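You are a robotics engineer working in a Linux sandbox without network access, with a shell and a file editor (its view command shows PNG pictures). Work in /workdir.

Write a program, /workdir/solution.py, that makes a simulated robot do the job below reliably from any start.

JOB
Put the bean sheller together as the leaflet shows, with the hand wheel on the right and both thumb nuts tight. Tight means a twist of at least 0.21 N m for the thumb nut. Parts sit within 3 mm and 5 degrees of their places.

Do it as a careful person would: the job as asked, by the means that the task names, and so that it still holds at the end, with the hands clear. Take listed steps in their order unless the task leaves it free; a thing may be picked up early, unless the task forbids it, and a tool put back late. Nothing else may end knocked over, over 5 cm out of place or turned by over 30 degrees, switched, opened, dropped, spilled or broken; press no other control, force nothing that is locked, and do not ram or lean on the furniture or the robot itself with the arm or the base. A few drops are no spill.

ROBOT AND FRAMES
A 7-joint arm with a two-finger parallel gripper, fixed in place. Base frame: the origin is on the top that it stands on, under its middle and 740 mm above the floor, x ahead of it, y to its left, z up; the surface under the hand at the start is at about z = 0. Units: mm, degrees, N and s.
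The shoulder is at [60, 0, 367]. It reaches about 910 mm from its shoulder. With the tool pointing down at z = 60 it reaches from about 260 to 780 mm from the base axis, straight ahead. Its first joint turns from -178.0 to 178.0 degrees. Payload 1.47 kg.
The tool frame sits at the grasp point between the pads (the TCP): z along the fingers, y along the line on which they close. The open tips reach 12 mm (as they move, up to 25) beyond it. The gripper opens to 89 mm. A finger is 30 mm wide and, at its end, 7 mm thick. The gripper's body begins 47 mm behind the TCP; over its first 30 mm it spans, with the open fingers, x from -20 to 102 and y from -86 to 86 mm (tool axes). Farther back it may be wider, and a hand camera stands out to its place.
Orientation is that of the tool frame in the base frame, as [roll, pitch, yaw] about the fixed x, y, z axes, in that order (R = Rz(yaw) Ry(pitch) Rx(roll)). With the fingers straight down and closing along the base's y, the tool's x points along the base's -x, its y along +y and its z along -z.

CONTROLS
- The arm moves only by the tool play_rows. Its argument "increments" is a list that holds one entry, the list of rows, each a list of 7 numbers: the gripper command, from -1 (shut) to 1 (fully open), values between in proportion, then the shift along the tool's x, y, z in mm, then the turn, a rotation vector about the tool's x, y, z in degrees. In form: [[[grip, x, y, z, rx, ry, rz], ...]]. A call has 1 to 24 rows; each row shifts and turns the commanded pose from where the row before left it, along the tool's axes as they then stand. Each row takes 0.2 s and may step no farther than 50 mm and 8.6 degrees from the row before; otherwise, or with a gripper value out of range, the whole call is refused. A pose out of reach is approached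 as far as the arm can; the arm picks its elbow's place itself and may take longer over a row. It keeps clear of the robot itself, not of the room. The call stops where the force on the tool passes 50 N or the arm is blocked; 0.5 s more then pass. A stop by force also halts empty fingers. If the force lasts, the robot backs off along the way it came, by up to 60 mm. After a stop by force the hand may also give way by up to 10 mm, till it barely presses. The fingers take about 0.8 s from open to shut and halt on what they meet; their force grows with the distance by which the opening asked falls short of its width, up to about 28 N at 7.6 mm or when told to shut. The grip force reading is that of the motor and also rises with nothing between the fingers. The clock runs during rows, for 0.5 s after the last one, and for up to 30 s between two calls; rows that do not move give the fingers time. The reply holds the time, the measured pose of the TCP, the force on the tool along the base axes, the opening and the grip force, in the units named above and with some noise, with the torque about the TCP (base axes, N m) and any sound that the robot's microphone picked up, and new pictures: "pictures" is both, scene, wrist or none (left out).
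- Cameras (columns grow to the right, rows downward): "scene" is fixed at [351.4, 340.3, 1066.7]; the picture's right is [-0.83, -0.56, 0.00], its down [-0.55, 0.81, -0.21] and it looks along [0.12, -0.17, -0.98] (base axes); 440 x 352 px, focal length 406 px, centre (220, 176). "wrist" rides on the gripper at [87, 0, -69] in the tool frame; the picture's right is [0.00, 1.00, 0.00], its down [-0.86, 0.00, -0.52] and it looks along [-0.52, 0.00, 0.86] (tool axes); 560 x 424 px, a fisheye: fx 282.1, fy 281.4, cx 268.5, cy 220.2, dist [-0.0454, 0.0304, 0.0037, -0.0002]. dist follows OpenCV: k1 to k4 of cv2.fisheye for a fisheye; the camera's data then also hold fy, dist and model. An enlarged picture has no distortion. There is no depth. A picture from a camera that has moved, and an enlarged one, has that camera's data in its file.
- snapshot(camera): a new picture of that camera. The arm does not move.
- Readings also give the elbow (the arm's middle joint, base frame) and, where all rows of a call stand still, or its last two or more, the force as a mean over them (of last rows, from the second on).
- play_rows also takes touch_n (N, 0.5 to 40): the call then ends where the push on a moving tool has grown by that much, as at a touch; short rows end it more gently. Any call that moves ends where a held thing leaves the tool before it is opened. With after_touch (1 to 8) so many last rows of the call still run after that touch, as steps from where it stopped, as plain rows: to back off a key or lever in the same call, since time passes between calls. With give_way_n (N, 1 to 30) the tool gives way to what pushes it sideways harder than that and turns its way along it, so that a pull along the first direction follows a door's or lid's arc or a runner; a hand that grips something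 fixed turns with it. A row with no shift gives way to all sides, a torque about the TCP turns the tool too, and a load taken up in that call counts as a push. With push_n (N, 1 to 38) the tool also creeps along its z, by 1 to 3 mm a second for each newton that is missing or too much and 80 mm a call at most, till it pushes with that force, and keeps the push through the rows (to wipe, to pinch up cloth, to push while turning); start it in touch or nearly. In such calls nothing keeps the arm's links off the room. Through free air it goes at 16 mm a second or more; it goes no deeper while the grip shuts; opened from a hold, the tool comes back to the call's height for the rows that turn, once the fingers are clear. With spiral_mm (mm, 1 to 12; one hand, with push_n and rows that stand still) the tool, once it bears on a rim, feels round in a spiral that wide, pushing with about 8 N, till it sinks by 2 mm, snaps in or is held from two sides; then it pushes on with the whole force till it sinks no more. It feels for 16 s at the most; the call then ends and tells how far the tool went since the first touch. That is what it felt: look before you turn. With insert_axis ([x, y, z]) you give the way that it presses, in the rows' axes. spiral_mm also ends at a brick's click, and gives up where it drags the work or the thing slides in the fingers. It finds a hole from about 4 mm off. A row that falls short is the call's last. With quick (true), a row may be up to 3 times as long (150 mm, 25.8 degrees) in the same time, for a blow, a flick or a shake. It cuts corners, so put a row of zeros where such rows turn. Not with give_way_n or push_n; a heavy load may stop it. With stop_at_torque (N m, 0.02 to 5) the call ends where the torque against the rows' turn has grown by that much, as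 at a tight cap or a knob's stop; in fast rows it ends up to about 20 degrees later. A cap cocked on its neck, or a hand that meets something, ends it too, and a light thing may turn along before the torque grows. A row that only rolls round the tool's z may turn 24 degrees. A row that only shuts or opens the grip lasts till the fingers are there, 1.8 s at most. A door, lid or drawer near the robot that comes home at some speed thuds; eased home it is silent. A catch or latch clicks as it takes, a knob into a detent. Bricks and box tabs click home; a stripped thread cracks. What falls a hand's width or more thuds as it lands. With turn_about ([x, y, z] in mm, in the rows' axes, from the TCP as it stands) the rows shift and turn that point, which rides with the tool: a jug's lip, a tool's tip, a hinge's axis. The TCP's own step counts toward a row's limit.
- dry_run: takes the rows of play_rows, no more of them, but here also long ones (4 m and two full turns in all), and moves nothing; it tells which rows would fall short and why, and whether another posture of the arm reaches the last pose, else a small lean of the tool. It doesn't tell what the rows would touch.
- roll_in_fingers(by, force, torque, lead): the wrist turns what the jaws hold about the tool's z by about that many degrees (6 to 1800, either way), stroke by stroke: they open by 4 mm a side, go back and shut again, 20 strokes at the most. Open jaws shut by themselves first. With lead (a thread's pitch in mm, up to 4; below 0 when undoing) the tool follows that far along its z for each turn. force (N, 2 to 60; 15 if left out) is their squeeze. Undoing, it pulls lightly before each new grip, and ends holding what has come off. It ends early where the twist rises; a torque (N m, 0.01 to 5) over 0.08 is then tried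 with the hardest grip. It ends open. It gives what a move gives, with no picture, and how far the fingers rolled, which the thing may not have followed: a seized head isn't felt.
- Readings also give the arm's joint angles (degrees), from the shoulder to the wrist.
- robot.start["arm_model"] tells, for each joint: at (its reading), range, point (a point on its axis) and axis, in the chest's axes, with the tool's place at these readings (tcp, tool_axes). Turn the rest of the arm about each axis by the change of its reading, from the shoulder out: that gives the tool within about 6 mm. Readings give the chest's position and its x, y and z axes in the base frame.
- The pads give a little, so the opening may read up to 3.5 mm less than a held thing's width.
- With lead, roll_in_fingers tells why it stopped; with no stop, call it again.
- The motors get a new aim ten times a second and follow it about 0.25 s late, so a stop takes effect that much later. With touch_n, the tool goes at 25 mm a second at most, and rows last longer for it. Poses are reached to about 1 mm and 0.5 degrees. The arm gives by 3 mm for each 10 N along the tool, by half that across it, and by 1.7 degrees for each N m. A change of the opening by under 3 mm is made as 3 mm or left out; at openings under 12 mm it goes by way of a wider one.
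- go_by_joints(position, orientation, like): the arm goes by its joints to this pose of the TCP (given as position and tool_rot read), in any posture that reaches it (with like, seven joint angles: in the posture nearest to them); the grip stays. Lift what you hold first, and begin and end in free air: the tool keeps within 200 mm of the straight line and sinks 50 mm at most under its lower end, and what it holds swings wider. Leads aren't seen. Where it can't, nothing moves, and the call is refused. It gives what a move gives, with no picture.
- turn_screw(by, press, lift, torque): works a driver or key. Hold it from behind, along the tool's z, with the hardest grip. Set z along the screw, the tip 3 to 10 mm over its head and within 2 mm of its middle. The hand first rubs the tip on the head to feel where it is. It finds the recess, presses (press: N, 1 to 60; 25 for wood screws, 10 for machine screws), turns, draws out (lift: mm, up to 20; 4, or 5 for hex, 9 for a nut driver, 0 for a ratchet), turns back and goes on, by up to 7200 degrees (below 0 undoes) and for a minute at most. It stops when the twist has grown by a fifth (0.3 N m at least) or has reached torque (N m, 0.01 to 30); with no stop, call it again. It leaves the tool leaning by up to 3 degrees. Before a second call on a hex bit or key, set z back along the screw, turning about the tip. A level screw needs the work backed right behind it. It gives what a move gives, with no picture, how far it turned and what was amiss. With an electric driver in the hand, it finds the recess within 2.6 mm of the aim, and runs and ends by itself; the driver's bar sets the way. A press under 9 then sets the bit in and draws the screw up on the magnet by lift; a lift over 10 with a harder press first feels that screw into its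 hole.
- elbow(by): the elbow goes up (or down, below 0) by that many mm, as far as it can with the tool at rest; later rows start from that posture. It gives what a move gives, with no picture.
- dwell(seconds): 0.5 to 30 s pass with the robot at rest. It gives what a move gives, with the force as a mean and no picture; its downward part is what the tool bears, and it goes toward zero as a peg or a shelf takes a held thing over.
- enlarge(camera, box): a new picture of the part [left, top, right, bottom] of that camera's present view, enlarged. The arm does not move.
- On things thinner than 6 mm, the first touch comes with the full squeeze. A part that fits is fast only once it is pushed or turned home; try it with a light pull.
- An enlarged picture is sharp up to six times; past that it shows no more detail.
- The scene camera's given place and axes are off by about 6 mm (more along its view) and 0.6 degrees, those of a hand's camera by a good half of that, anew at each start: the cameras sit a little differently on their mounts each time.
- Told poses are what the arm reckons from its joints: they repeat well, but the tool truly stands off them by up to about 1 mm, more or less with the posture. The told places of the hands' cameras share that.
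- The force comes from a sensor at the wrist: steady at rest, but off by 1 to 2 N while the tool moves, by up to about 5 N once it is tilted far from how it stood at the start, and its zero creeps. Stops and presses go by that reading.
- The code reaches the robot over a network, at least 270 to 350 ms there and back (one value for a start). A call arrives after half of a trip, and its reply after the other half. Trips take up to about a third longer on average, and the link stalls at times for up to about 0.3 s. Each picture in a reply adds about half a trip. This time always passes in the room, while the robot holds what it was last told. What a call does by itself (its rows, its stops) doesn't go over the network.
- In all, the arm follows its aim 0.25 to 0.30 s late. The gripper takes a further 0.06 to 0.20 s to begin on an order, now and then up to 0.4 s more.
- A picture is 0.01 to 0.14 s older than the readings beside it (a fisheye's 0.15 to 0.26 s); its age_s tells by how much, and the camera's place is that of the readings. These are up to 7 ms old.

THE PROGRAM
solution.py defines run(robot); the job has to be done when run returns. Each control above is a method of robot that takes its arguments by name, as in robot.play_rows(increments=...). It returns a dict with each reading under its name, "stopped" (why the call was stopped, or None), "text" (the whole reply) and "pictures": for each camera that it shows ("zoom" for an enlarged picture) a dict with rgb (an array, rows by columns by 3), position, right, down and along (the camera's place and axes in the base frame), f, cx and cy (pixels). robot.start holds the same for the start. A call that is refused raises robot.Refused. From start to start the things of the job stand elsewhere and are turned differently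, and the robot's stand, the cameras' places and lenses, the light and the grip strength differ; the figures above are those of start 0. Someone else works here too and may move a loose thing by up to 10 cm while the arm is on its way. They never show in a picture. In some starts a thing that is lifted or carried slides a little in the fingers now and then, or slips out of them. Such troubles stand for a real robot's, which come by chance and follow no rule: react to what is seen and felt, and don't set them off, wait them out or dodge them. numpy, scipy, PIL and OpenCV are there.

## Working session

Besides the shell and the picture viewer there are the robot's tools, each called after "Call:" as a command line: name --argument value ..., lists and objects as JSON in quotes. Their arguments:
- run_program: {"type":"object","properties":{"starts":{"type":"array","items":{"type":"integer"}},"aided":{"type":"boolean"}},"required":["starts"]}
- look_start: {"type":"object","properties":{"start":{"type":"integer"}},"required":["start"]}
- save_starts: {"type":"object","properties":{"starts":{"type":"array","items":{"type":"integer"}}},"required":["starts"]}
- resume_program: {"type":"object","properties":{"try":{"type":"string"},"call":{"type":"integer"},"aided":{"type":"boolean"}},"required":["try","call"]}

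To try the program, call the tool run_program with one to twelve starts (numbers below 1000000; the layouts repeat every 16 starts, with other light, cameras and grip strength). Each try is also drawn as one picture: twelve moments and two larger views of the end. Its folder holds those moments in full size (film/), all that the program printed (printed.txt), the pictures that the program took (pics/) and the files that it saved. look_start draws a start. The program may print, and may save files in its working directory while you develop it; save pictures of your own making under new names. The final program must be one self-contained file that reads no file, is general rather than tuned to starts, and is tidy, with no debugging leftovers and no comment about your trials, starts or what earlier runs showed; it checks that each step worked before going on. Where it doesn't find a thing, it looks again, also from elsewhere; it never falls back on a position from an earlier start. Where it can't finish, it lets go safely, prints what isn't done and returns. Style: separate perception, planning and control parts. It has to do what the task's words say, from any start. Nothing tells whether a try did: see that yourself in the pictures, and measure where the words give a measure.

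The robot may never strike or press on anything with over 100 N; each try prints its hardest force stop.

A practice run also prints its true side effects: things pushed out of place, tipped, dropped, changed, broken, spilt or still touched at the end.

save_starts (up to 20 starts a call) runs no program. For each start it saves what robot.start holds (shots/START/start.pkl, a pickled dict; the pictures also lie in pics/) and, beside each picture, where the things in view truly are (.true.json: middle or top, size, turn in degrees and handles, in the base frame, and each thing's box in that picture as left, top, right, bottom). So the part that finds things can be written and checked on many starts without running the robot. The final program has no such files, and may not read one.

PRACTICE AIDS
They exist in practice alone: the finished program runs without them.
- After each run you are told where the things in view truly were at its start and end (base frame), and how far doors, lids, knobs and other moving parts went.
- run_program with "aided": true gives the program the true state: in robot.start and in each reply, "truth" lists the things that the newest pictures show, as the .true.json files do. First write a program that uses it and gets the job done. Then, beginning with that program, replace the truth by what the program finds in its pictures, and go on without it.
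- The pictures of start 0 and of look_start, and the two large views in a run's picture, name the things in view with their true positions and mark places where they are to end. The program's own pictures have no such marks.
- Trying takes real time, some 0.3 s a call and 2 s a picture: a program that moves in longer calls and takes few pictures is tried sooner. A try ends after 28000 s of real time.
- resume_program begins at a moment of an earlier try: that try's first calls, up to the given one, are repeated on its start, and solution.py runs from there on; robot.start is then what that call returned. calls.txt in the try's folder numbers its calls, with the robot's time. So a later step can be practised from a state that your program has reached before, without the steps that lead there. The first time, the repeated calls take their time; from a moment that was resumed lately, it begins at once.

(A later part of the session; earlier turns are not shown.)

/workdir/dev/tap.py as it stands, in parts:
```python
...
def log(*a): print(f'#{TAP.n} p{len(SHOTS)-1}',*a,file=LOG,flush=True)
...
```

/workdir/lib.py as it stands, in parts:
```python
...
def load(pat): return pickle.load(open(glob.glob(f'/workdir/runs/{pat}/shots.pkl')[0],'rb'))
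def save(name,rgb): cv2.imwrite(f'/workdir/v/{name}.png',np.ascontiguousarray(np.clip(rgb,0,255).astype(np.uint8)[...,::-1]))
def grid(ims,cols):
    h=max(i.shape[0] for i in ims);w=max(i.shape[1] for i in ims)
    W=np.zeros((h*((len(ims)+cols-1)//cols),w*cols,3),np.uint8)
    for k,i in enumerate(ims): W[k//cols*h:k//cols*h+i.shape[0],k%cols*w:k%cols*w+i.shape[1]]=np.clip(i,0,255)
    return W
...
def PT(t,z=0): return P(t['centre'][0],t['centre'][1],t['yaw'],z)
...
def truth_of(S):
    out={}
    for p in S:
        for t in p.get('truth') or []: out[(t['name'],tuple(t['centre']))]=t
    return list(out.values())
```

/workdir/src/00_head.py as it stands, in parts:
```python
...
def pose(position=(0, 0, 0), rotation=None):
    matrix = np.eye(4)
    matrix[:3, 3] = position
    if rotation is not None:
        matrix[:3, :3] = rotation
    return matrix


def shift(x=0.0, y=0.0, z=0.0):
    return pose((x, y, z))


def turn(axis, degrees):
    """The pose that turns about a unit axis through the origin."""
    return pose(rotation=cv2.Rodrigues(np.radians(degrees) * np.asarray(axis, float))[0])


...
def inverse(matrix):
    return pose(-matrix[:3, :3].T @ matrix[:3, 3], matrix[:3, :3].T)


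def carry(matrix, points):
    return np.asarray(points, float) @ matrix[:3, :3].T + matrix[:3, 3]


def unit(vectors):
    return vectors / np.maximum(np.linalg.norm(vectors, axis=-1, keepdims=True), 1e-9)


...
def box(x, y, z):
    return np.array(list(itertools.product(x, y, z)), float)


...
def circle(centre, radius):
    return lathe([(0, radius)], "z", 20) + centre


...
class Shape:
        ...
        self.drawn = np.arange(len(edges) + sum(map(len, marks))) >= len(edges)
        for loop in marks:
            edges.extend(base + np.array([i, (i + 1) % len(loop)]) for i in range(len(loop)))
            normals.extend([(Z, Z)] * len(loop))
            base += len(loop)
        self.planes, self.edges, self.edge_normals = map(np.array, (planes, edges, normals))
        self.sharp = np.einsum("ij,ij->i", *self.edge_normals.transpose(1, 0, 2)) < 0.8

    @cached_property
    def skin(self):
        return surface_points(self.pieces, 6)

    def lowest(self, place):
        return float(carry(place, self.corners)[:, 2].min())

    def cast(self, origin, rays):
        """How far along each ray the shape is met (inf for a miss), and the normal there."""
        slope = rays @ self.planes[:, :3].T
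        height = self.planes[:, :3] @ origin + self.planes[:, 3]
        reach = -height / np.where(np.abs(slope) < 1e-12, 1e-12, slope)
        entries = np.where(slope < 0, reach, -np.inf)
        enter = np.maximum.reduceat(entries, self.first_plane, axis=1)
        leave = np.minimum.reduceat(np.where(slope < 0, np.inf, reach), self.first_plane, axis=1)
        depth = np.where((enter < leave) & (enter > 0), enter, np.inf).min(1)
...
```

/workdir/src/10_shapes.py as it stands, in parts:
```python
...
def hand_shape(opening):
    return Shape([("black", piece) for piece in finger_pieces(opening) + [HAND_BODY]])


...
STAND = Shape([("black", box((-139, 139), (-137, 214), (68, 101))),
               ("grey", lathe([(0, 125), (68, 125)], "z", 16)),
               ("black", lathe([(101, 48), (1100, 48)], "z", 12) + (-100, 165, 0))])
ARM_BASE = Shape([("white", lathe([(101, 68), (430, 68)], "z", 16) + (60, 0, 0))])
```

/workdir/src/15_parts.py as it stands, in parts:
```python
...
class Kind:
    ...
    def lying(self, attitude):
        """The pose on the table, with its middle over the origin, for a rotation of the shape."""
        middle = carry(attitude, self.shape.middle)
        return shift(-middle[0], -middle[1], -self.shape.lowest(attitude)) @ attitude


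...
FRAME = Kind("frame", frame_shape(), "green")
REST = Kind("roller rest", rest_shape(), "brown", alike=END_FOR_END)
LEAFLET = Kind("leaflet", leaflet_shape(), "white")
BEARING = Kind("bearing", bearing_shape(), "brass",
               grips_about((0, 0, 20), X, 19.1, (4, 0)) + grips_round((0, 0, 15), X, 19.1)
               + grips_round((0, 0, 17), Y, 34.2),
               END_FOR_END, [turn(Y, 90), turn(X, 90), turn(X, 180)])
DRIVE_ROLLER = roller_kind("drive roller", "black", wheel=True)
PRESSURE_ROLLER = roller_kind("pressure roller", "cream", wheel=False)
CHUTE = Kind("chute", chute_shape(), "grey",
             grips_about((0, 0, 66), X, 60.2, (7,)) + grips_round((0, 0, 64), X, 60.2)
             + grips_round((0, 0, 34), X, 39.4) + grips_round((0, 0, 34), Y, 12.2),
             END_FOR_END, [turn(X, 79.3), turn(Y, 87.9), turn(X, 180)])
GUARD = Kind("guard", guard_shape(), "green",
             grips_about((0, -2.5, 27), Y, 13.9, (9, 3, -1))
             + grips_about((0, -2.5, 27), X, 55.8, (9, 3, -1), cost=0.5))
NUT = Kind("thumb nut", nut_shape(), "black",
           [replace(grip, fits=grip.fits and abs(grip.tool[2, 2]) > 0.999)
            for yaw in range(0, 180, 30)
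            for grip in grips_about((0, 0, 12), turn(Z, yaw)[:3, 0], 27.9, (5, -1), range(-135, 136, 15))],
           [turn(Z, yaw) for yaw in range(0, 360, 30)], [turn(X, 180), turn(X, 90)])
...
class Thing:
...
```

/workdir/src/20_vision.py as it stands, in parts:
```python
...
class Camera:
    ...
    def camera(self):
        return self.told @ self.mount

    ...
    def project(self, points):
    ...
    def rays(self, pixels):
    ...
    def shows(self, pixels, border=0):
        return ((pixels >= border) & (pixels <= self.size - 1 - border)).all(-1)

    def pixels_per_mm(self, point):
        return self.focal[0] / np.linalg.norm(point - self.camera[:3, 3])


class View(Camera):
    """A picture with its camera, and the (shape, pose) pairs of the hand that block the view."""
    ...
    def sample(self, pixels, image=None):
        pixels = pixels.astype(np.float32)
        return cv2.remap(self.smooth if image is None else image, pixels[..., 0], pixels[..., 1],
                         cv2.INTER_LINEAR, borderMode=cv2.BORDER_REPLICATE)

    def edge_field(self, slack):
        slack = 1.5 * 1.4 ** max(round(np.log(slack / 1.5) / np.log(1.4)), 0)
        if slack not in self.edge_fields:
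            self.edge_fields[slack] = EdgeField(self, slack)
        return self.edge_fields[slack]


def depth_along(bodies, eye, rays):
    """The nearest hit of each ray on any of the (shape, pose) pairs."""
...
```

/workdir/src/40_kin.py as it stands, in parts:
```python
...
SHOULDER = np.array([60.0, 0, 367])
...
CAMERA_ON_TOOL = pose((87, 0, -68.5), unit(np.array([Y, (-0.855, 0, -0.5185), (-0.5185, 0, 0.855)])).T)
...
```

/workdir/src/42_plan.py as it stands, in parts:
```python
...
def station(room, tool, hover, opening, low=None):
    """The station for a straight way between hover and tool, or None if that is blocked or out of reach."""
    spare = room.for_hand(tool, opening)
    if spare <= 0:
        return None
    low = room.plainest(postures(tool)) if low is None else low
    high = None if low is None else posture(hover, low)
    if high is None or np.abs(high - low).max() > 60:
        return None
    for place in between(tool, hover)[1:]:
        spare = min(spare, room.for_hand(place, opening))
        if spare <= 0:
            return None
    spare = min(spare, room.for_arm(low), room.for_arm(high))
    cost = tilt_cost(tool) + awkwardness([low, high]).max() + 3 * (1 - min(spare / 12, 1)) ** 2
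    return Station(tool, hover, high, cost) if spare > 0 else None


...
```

```bash
cd /workdir && python3 - <<'EOF'
p='src/42_plan.py';s=open(p).read()
s=s.replace("np.abs(high - low).max() > 60:","posture_change(low, high) > 60:")
open(p,'w').write(s)
p='src/40_kin.py';s=open(p).read()
s+='''

def posture_change(start, end):
    """The largest turn of a link between two postures; an upright upper arm has its two turns in common."""
    change, lean = end - start, np.radians(start[1] + end[1]) / 2
    return np.abs([change[0] + change[2] * np.cos(lean), change[1], change[2] * np.sin(lean), *change[3:]]).max()
'''
open(p,'w').write(s)
EOF
cat > ds.py <<'EOF'
exec(open('lib.py').read())
import os
KN={'sheller frame':FRAME,'roller bearing':BEARING,'drive roller':DRIVE_ROLLER,'pressure roller':PRESSURE_ROLLER,'feed chute':CHUTE,'finger guard':GUARD,'thumb nut':NUT,'sheller leaflet':LEAFLET,'roller rest':REST}
def thing_of(t):
    k=KN[t['name']];c=t['centre']
    if k is DRIVE_ROLLER: T=PT(t,36)@shift(-8) if c[2]>33 else PT(t)@k.lying(k.upright)
    elif k is PRESSURE_ROLLER: T=PT(t,c[2])
    else: T=PT(t)
    return Thing(k,T)
def tool_of(p):
    C=pose(p['position'],np.array([p['right'],p['down'],p['along']]).T);return C@inverse(CAMERA_ON_TOOL)
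def view_of(p,mount=None): return View(p,mount,[(hand_shape(round(p.get('opening',89))),p['tool'] if 'tool' in p else tool_of(p))])
def survey_of(name):
    S=load(name);W=[p for p in S if p.get('model')=='fisheye' and abs(p['position'][2]-469)<8][:8]
    return [view_of(p) for p in W],truth_of(W),S
NAMES=sorted(os.path.basename(os.path.dirname(f)) for f in glob.glob('runs/01[14]_*/shots.pkl')+glob.glob('runs/026_*/shots.pkl'))
if __name__=='__main__':
    for n in NAMES:
        V,T,S=survey_of(n);print(n,len(V),len(T),np.median(V[4].rgb[50:250,150:400].reshape(-1,3),0),end=' | ')
EOF
python3 ds.py; python3 - <<'EOF'
exec(open('/workdir/ds.py').read().split("if __name__")[0])
V,T,S=survey_of('026_start116');V2,_,_=survey_of('026_start117')
save('a',grid([V[i].rgb for i in (1,3,5)]+[V2[i].rgb for i in (0,3,5)],3))
EOF
```

```text
011_start100 8 19 [147. 123.  89.] | 011_start101 8 18 [123. 107.  83.] | 011_start102 8 13 [146. 123.  89.] | 011_start103 8 19 [91. 78. 56.] | 011_start96 8 19 [133. 111.  73.] | 011_start97 8 19 [216. 177. 124.] | 011_start98 8 19 [146. 131. 102.] | 011_start99 8 13 [129. 115.  84.] | 014_start104 8 19 [165. 128.  85.] | 014_start105 8 16 [130. 106.  76.] | 014_start106 8 20 [87. 71. 49.] | 014_start107 8 16 [104.  87.  58.] | 014_start108 8 18 [153. 129.  90.] | 014_start109 8 18 [135. 114.  74.] | 014_start110 8 20 [138. 119.  90.] | 014_start111 8 19 [161. 131.  87.] | 026_start112 8 19 [125. 106.  75.] | 026_start113 8 19 [180. 146. 109.] | 026_start114 8 16 [143. 123.  88.] | 026_start115 8 13 [136. 111.  78.] | 026_start116 8 18 [109.  90.  64.] | 026_start117 8 18 [139. 110.  71.] | 026_start118 8 13 [155. 126.  87.] | 026_start120 8 19 [169. 137.  94.] | 026_start121 8 16 [123. 106.  75.] | 026_start123 8 16 [120. 107.  83.] | 026_start124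 8 18 [127. 106.  74.] | 026_start126 8 20 [142. 119.  85.] | 
```

View /workdir/v/a.png

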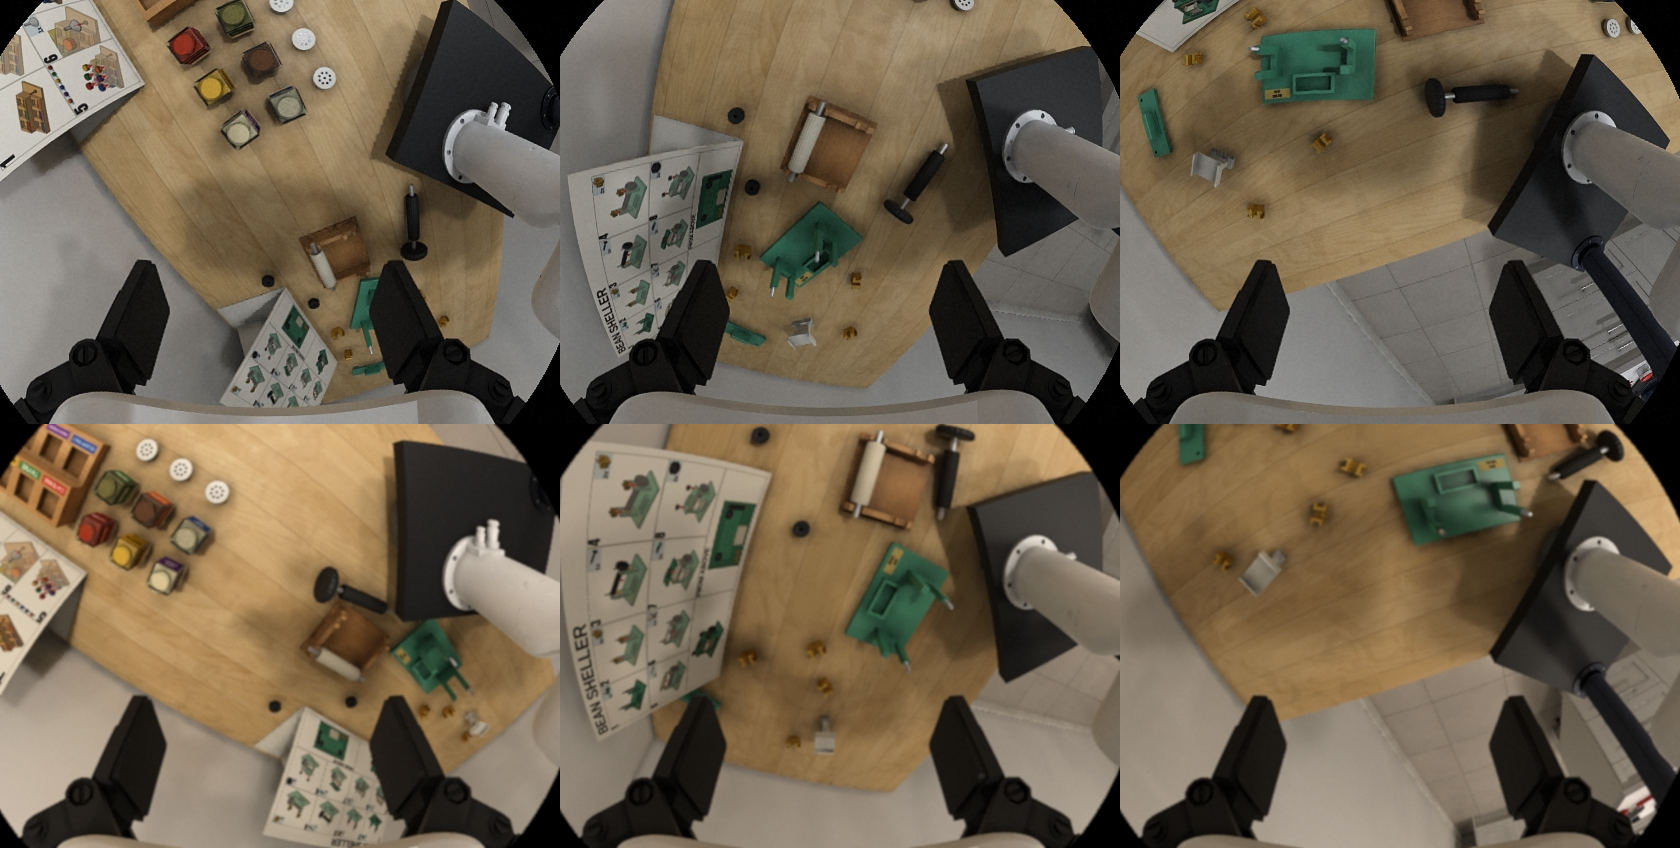

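```bash
cd /workdir && cat > c0.py <<'EOF'
exec(open('ds.py').read().split("if __name__")[0])
import collections
def feats(rgb):
    l=np.log(rgb+6.0);return np.stack([l[...,0]-l[...,1],l[...,2]-l[...,1],l.mean(-1)],-1)
acc=collections.defaultdict(list)
for n in NAMES:
    V,T,S=survey_of(n);th=[thing_of(t) for t in T if t['name'] in KN];B=[t.body for t in th]+[(STAND,np.eye(4)),(ARM_BASE,np.eye(4))]
    per=collections.defaultdict(list)
    pts=np.array([carry(pose(SHOULDER*X)@turn(Z,a),r*X) for a in range(-80,40,3) for r in range(230,400,10)])
    for v in V:
        F=feats(v.smooth);eye=v.camera[:3,3]
        def get(p,skip=None):
            px=v.project(p);d=np.linalg.norm(p-eye,axis=1);ok=v.shows(px,8)&(depth_along(B+v.hidden_by,eye,unit(p-eye))>d-1)&(np.linalg.norm(px-v.centre,axis=1)<290)
            return v.sample(px[None],F)[0][ok]
        per['table'].append(get(pts))
        for t in th:
            sh=t.kind.shape;c=v.project(t.middle);R=sh.radius*v.pixels_per_mm(t.middle)
            if not v.shows(c,20): continue
            g=(box(np.linspace(-R,R,21),np.linspace(-R,R,21),(0,))[:,:2]+c);rays=v.rays(g);ok=np.ones(len(g),bool)
            for o in((2,0),(-2,0),(0,2),(0,-2)): ok&=np.isfinite(depth_along([t.body],eye,v.rays(g+o)))
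            d=depth_along([t.body],eye,rays);ok&=np.isfinite(d)
            if ok.sum(): per[t.kind.name].append(get(eye+rays[ok]*d[ok,None]))
    tb=np.median(np.vstack(per['table']),0);acc['abs'].append(tb[None])
    for k,x in per.items(): acc[k].append(np.percentile(np.vstack(x)-tb,[10,50,90],axis=0))
print('abs',np.vstack(acc.pop('abs')).min(0),np.vstack([tb]).max(0))
for k,x in acc.items():
    x=np.array(x);print(f'{k:16}',*[f'{nm}: p10 {x[:,0,i].mean():.2f} med {x[:,1,i].mean():.2f} [{x[:,1,i].min():.2f},{x[:,1,i].max():.2f}] p90 {x[:,2,i].mean():.2f} |' for i,nm in enumerate('abL')])
EOF
python3 c0.py
```

```text
abs [ 0.11 -0.43  4.47] [ 0.18 -0.3   4.91]
table            a: p10 -0.03 med -0.00 [-0.00,0.00] p90 0.02 | b: p10 -0.04 med 0.00 [-0.00,0.00] p90 0.05 | L: p10 -0.35 med 0.00 [-0.00,0.00] p90 0.24 |
drive roller     a: p10 -0.17 med -0.13 [-0.17,-0.10] p90 -0.02 | b: p10 0.11 med 0.29 [0.25,0.33] p90 0.33 | L: p10 -1.58 med -1.20 [-1.58,-0.94] p90 -0.75 |
bearing          a: p10 0.06 med 0.14 [0.10,0.18] p90 0.22 | b: p10 -0.77 med -0.53 [-0.64,-0.42] p90 -0.25 | L: p10 -1.06 med -0.71 [-0.91,-0.44] p90 -0.38 |
frame            a: p10 -0.81 med -0.73 [-0.76,-0.70] p90 -0.45 | b: p10 0.05 med 0.12 [0.09,0.14] p90 0.15 | L: p10 -0.98 med -0.58 [-0.77,-0.37] p90 -0.32 |
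chute            a: p10 -0.15 med -0.14 [-0.16,-0.12] p90 -0.09 | b: p10 0.19 med 0.25 [0.23,0.28] p90 0.28 | L: p10 -0.34 med 0.00 [-0.38,0.19] p90 0.22 |
guard            a: p10 -0.77 med -0.71 [-0.74,-0.65] p90 -0.45 | b: p10 0.08 med 0.12 [0.09,0.14] p90 0.14 | L: p10 -0.95 med -0.63 [-0.86,-0.39] p90 -0.43 |
pressure roller  a: p10 -0.14 med -0.13 [-0.15,-0.12] p90 -0.08 | b: p10 0.16 med 0.22 [0.19,0.25] p90 0.23 | L: p10 -0.13 med 0.27 [0.00,0.49] p90 0.44 |
thumb nut        a: p10 -0.19 med -0.14 [-0.19,-0.07] p90 -0.02 | b: p10 0.07 med 0.27 [0.19,0.35] p90 0.34 | L: p10 -1.54 med -1.21 [-1.47,-0.91] p90 -0.70 |
roller rest      a: p10 0.04 med 0.13 [0.10,0.15] p90 0.18 | b: p10 -0.17 med -0.09 [-0.15,-0.03] p90 0.06 | L: p10 -1.15 med -0.58 [-0.85,-0.19] p90 -0.22 |
leaflet          a: p10 -0.30 med -0.14 [-0.16,-0.13] p90 -0.13 | b: p10 0.18 med 0.26 [0.24,0.29] p90 0.28 | L: p10 -0.52 med 0.16 [-0.01,0.36] p90 0.37 |
```

```bash
cd /workdir && cat > src/24_chart.py <<'EOF'


# --------------------------------------------------------------------------
# Perception: colours, and a chart of the table from many pictures
# --------------------------------------------------------------------------

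WOOD, GREEN, BRASS, BROWN, BLACK, PALE, OTHER, UNSEEN = range(8)
LABELS = {"green": GREEN, "brass": BRASS, "brown": BROWN, "black": BLACK,
          "grey": PALE, "cream": PALE, "white": PALE, "steel": PALE}


def hues(rgb):
    """Red and blue against green, in logarithms, which shade does not change and a colour cast only shifts."""
    logs = np.log(rgb + 6.0)
    return logs[..., [0, 2]] - logs[..., [1]]


class Palette:
    """Sorts pixels into the job's materials by how their hue differs from the table's."""
    HUES = {WOOD: (0, 0), GREEN: (-0.68, 0.12), BRASS: (0.13, -0.48), BROWN: (0.13, -0.08), PALE: (-0.14, 0.25)}
    SCALE = np.array([1, 0.45])

    def __init__(self, views):
        ring = np.vstack([circle(SHOULDER * X, radius) for radius in range(220, 420, 8)])
        ring = ring[ring[:, 0] > 100]
        seen = [hues(view.sample(pixels[view.shows(pixels, 10)][None]))[0]
                for view in views if view.shows(pixels := view.project(ring), 10).any()]
        seen = np.vstack(seen)
        alike = np.linalg.norm((seen[::7, None] - seen) * self.SCALE, axis=2) < 0.03
        self.table = np.median(seen[alike[alike.sum(1).argmax()]], axis=0)

    def labels(self, view, others=()):
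        hue = (hues(view.smooth) - self.table) * self.SCALE
        misses = np.linalg.norm(hue[..., None, :] - np.array(list(self.HUES.values())) * self.SCALE, axis=-1)
        labels = np.array(list(self.HUES), np.uint8)[misses.argmin(-1)]
        labels[misses.min(-1) > 0.3] = OTHER
        light = view.smooth.mean(-1)
        usual = np.percentile(light[labels == WOOD] if (labels == WOOD).mean() > 0.05 else light, 60)
        labels[(labels == PALE) & (light < 0.47 * usual)] = BLACK
        labels[(labels == WOOD) & (light < 0.25 * usual)] = BLACK
        labels[silhouette(view.hidden_by + list(others), view, 3) | view.outside] = UNSEEN
        return labels


def silhouette(bodies, camera, grown=0, colour=None):
    """The pixels that (shape, pose) pairs cover, or only their pieces of one colour."""
    mask = np.zeros(camera.size[::-1], np.uint8)
    for shape, place in bodies:
        for piece, its_colour in zip(shape.pieces if camera.fisheye is None else shape.wires, shape.colours):
            points = carry(place, piece)
            points = points[carry(inverse(camera.camera), points)[:, 2] > 5]
            if len(points) > 2 and colour in (None, its_colour):
                pixels = np.clip(camera.project(points), -5000, 5000)
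                cv2.fillConvexPoly(mask, cv2.convexHull(np.round(pixels * 8).astype(np.int32)), 1, shift=3)
    return cv2.dilate(mask, np.ones((2 * grown + 1,) * 2)) > 0


class Chart:
    """The table's top as a grid, with what each wide picture shows at several levels over each cell."""
    CELL = 4.0
    LEVELS = (0, 8, 16, 26, 38, 52)

    def __init__(self, views, palette, held=()):
        self.views = views
        self.labels = [palette.labels(view, [(STAND, np.eye(4)), (ARM_BASE, np.eye(4)), *load])
                       for view, load in zip(views, held)]
        self.covered = [np.zeros(labels.shape, bool) for labels in self.labels]
        self.places = np.stack(np.meshgrid(np.arange(-500, 1100, self.CELL), np.arange(-1000, 1000, self.CELL), [0.0],
                                           indexing="ij"), -1)[:, :, 0]
        self.sights = {level: [self._sight(view, self.places + level * Z) for view in views] for level in self.LEVELS}

    @staticmethod
    def _sight(view, points):
        """The index of each point's pixel; that of the picture's corner for points out of view or too far."""
        pixels = np.round(view.project(points)).astype(np.int32)
        way = points - view.camera[:3, 3]
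        good = view.shows(pixels) & (np.linalg.norm(way[..., :2], axis=-1) < -2 * way[..., 2])
        return np.where(good, pixels[..., 1] * view.size[0] + pixels[..., 0], 0)

    def seen(self, level):
        return np.array([labels.flat[sight] for labels, sight in zip(self.labels, self.sights[level])])
EOF
python3 - <<'EOF'
p='/workdir/src/00_head.py';s=open(p).read()
s=s.replace('''    def lowest(self, place):''','''    @cached_property
    def wires(self):
        """Points along the lines between each piece's corners, for a lens that bends them."""
        shares = np.linspace(0, 1, 7)[:, None, None, None]
        return [corners if len(corners) > 16 else (corners * shares + corners[:, None] * (1 - shares)).reshape(-1, 3)
                for corners in self.pieces]

    def lowest(self, place):''')
open(p,'w').write(s)
p='/workdir/src/20_vision.py';s=open(p).read()
s=s.replace('''    def edge_field(self, slack):''','''    @cached_property
    def outside(self):
        """The pixels beyond the rim of the fisheye's round picture."""
        rows, columns = np.indices(self.rgb.shape[:2])
        return (np.hypot(columns - self.centre[0], rows - self.centre[1]) > 1.03 * self.focal[0]) & bool(self.fisheye)

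    def edge_field(self, slack):''')
open(p,'w').write(s)
EOF
cat > c1.py <<'EOF'
exec(open('ds.py').read().split("if __name__")[0])
COL=np.array([(200,160,100),(0,200,0),(255,255,0),(150,50,0),(0,0,0),(255,255,255),(255,0,255),(90,90,160)],np.uint8)
ims=[]
for n,k in (('026_start117',3),('011_start97',3),('014_start106',2),('026_start113',4),('011_start103',1),('026_start123',3)):
    V,T,S=survey_of(n);t0=time.time();pal=Palette(V);ch=Chart(V,pal,[()]*8);print(pal.table,time.time()-t0,V[0].focal,V[0].centre,[np.hypot(*(np.argwhere(v.rgb.max(2)>45)[:,::-1]-v.centre).T).max()/v.focal[0] for v in V[:1]])
    ims.append(np.hstack([V[k].rgb,COL[ch.labels[k]]]))
save('a',cv2.resize(grid(ims,2),None,fx=.8,fy=.8,interpolation=cv2.INTER_AREA))
EOF
python3 c1.py
```

```text
Traceback (most recent call last):
  File "/workdir/c1.py", line 5, in <module>
    V,T,S=survey_of(n);t0=time.time();pal=Palette(V);ch=Chart(V,pal,[()]*8);print(pal.table,time.time()-t0,V[0].focal,V[0].centre,[np.hypot(*(np.argwhere(v.rgb.max(2)>45)[:,::-1]-v.centre).T).max()/v.focal[0] for v in V[:1]])
                                                        ~~~~~^^^^^^^^^^^^^^
  File "/workdir/src/24_chart.py", line 65, in __init__
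    self.labels = [palette.labels(view, [(STAND, np.eye(4)), (ARM_BASE, np.eye(4)), *load])
                   ~~~~~~~~~~~~~~^^^^^^^^^^^^^^^^^^^^^^^^^^^^^^^^^^^^^^^^^^^^^^^^^^^^^^^^^^
  File "/workdir/src/24_chart.py", line 41, in labels
    labels[silhouette(view.hidden_by + list(others), view, 3) | view.outside] = UNSEEN
                                                                ^^^^^^^^^^^^
  File "/workdir/src/20_vision.py", line 76, in outside
    return (np.hypot(columns - self.centre[0], rows - self.centre[1]) > 1.03 * self.focal[0]) & bool(self.fisheye)
                                                                                                ~~~~^^^^^^^^^^^^^^
ValueError: The truth value of an array with more than one element is ambiguous. Use a.any() or a.all()
```

View /workdir/v/a.png

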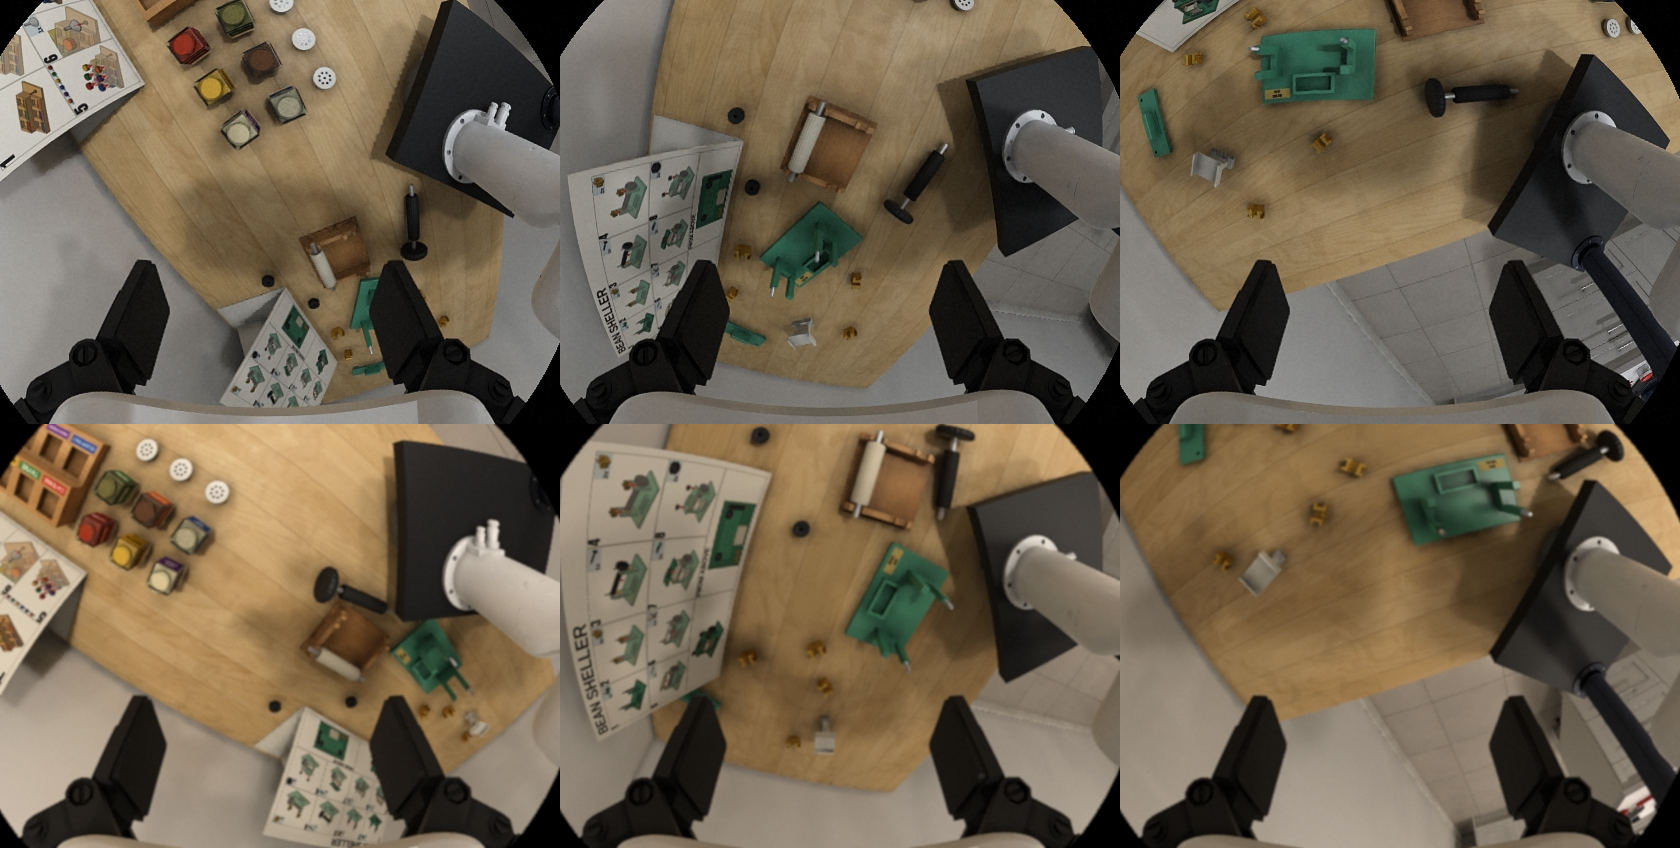

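```bash
cd /workdir && sed -i 's/ \* self.focal\[0\]) & bool(self.fisheye)/ * self.focal[0]) \& (self.fisheye is not None)/' src/20_vision.py && python3 c1.py
```

```text
[ 0.24 -0.43] 1.541839361190796 [282.1 281.4] [268.  219.7] [np.float64(1.1241168766195864)]
[ 0.22 -0.36] 1.6131784915924072 [282.1 281.4] [268.  219.7] [np.float64(1.1249661195367653)]
[ 0.17 -0.35] 1.6746268272399902 [282.1 281.4] [268.  219.7] [np.float64(1.1208906118490332)]
[ 0.22 -0.31] 1.4932982921600342 [282.1 281.4] [268.  219.7] [np.float64(1.1223190588761756)]
[ 0.15 -0.3 ] 1.4331748485565186 [282.1 281.4] [268.  219.7] [np.float64(1.1223190588761756)]
[ 0.11 -0.23] 1.4636380672454834 [282.1 281.4] [268.  219.7] [np.float64(1.1208906118490332)]
```

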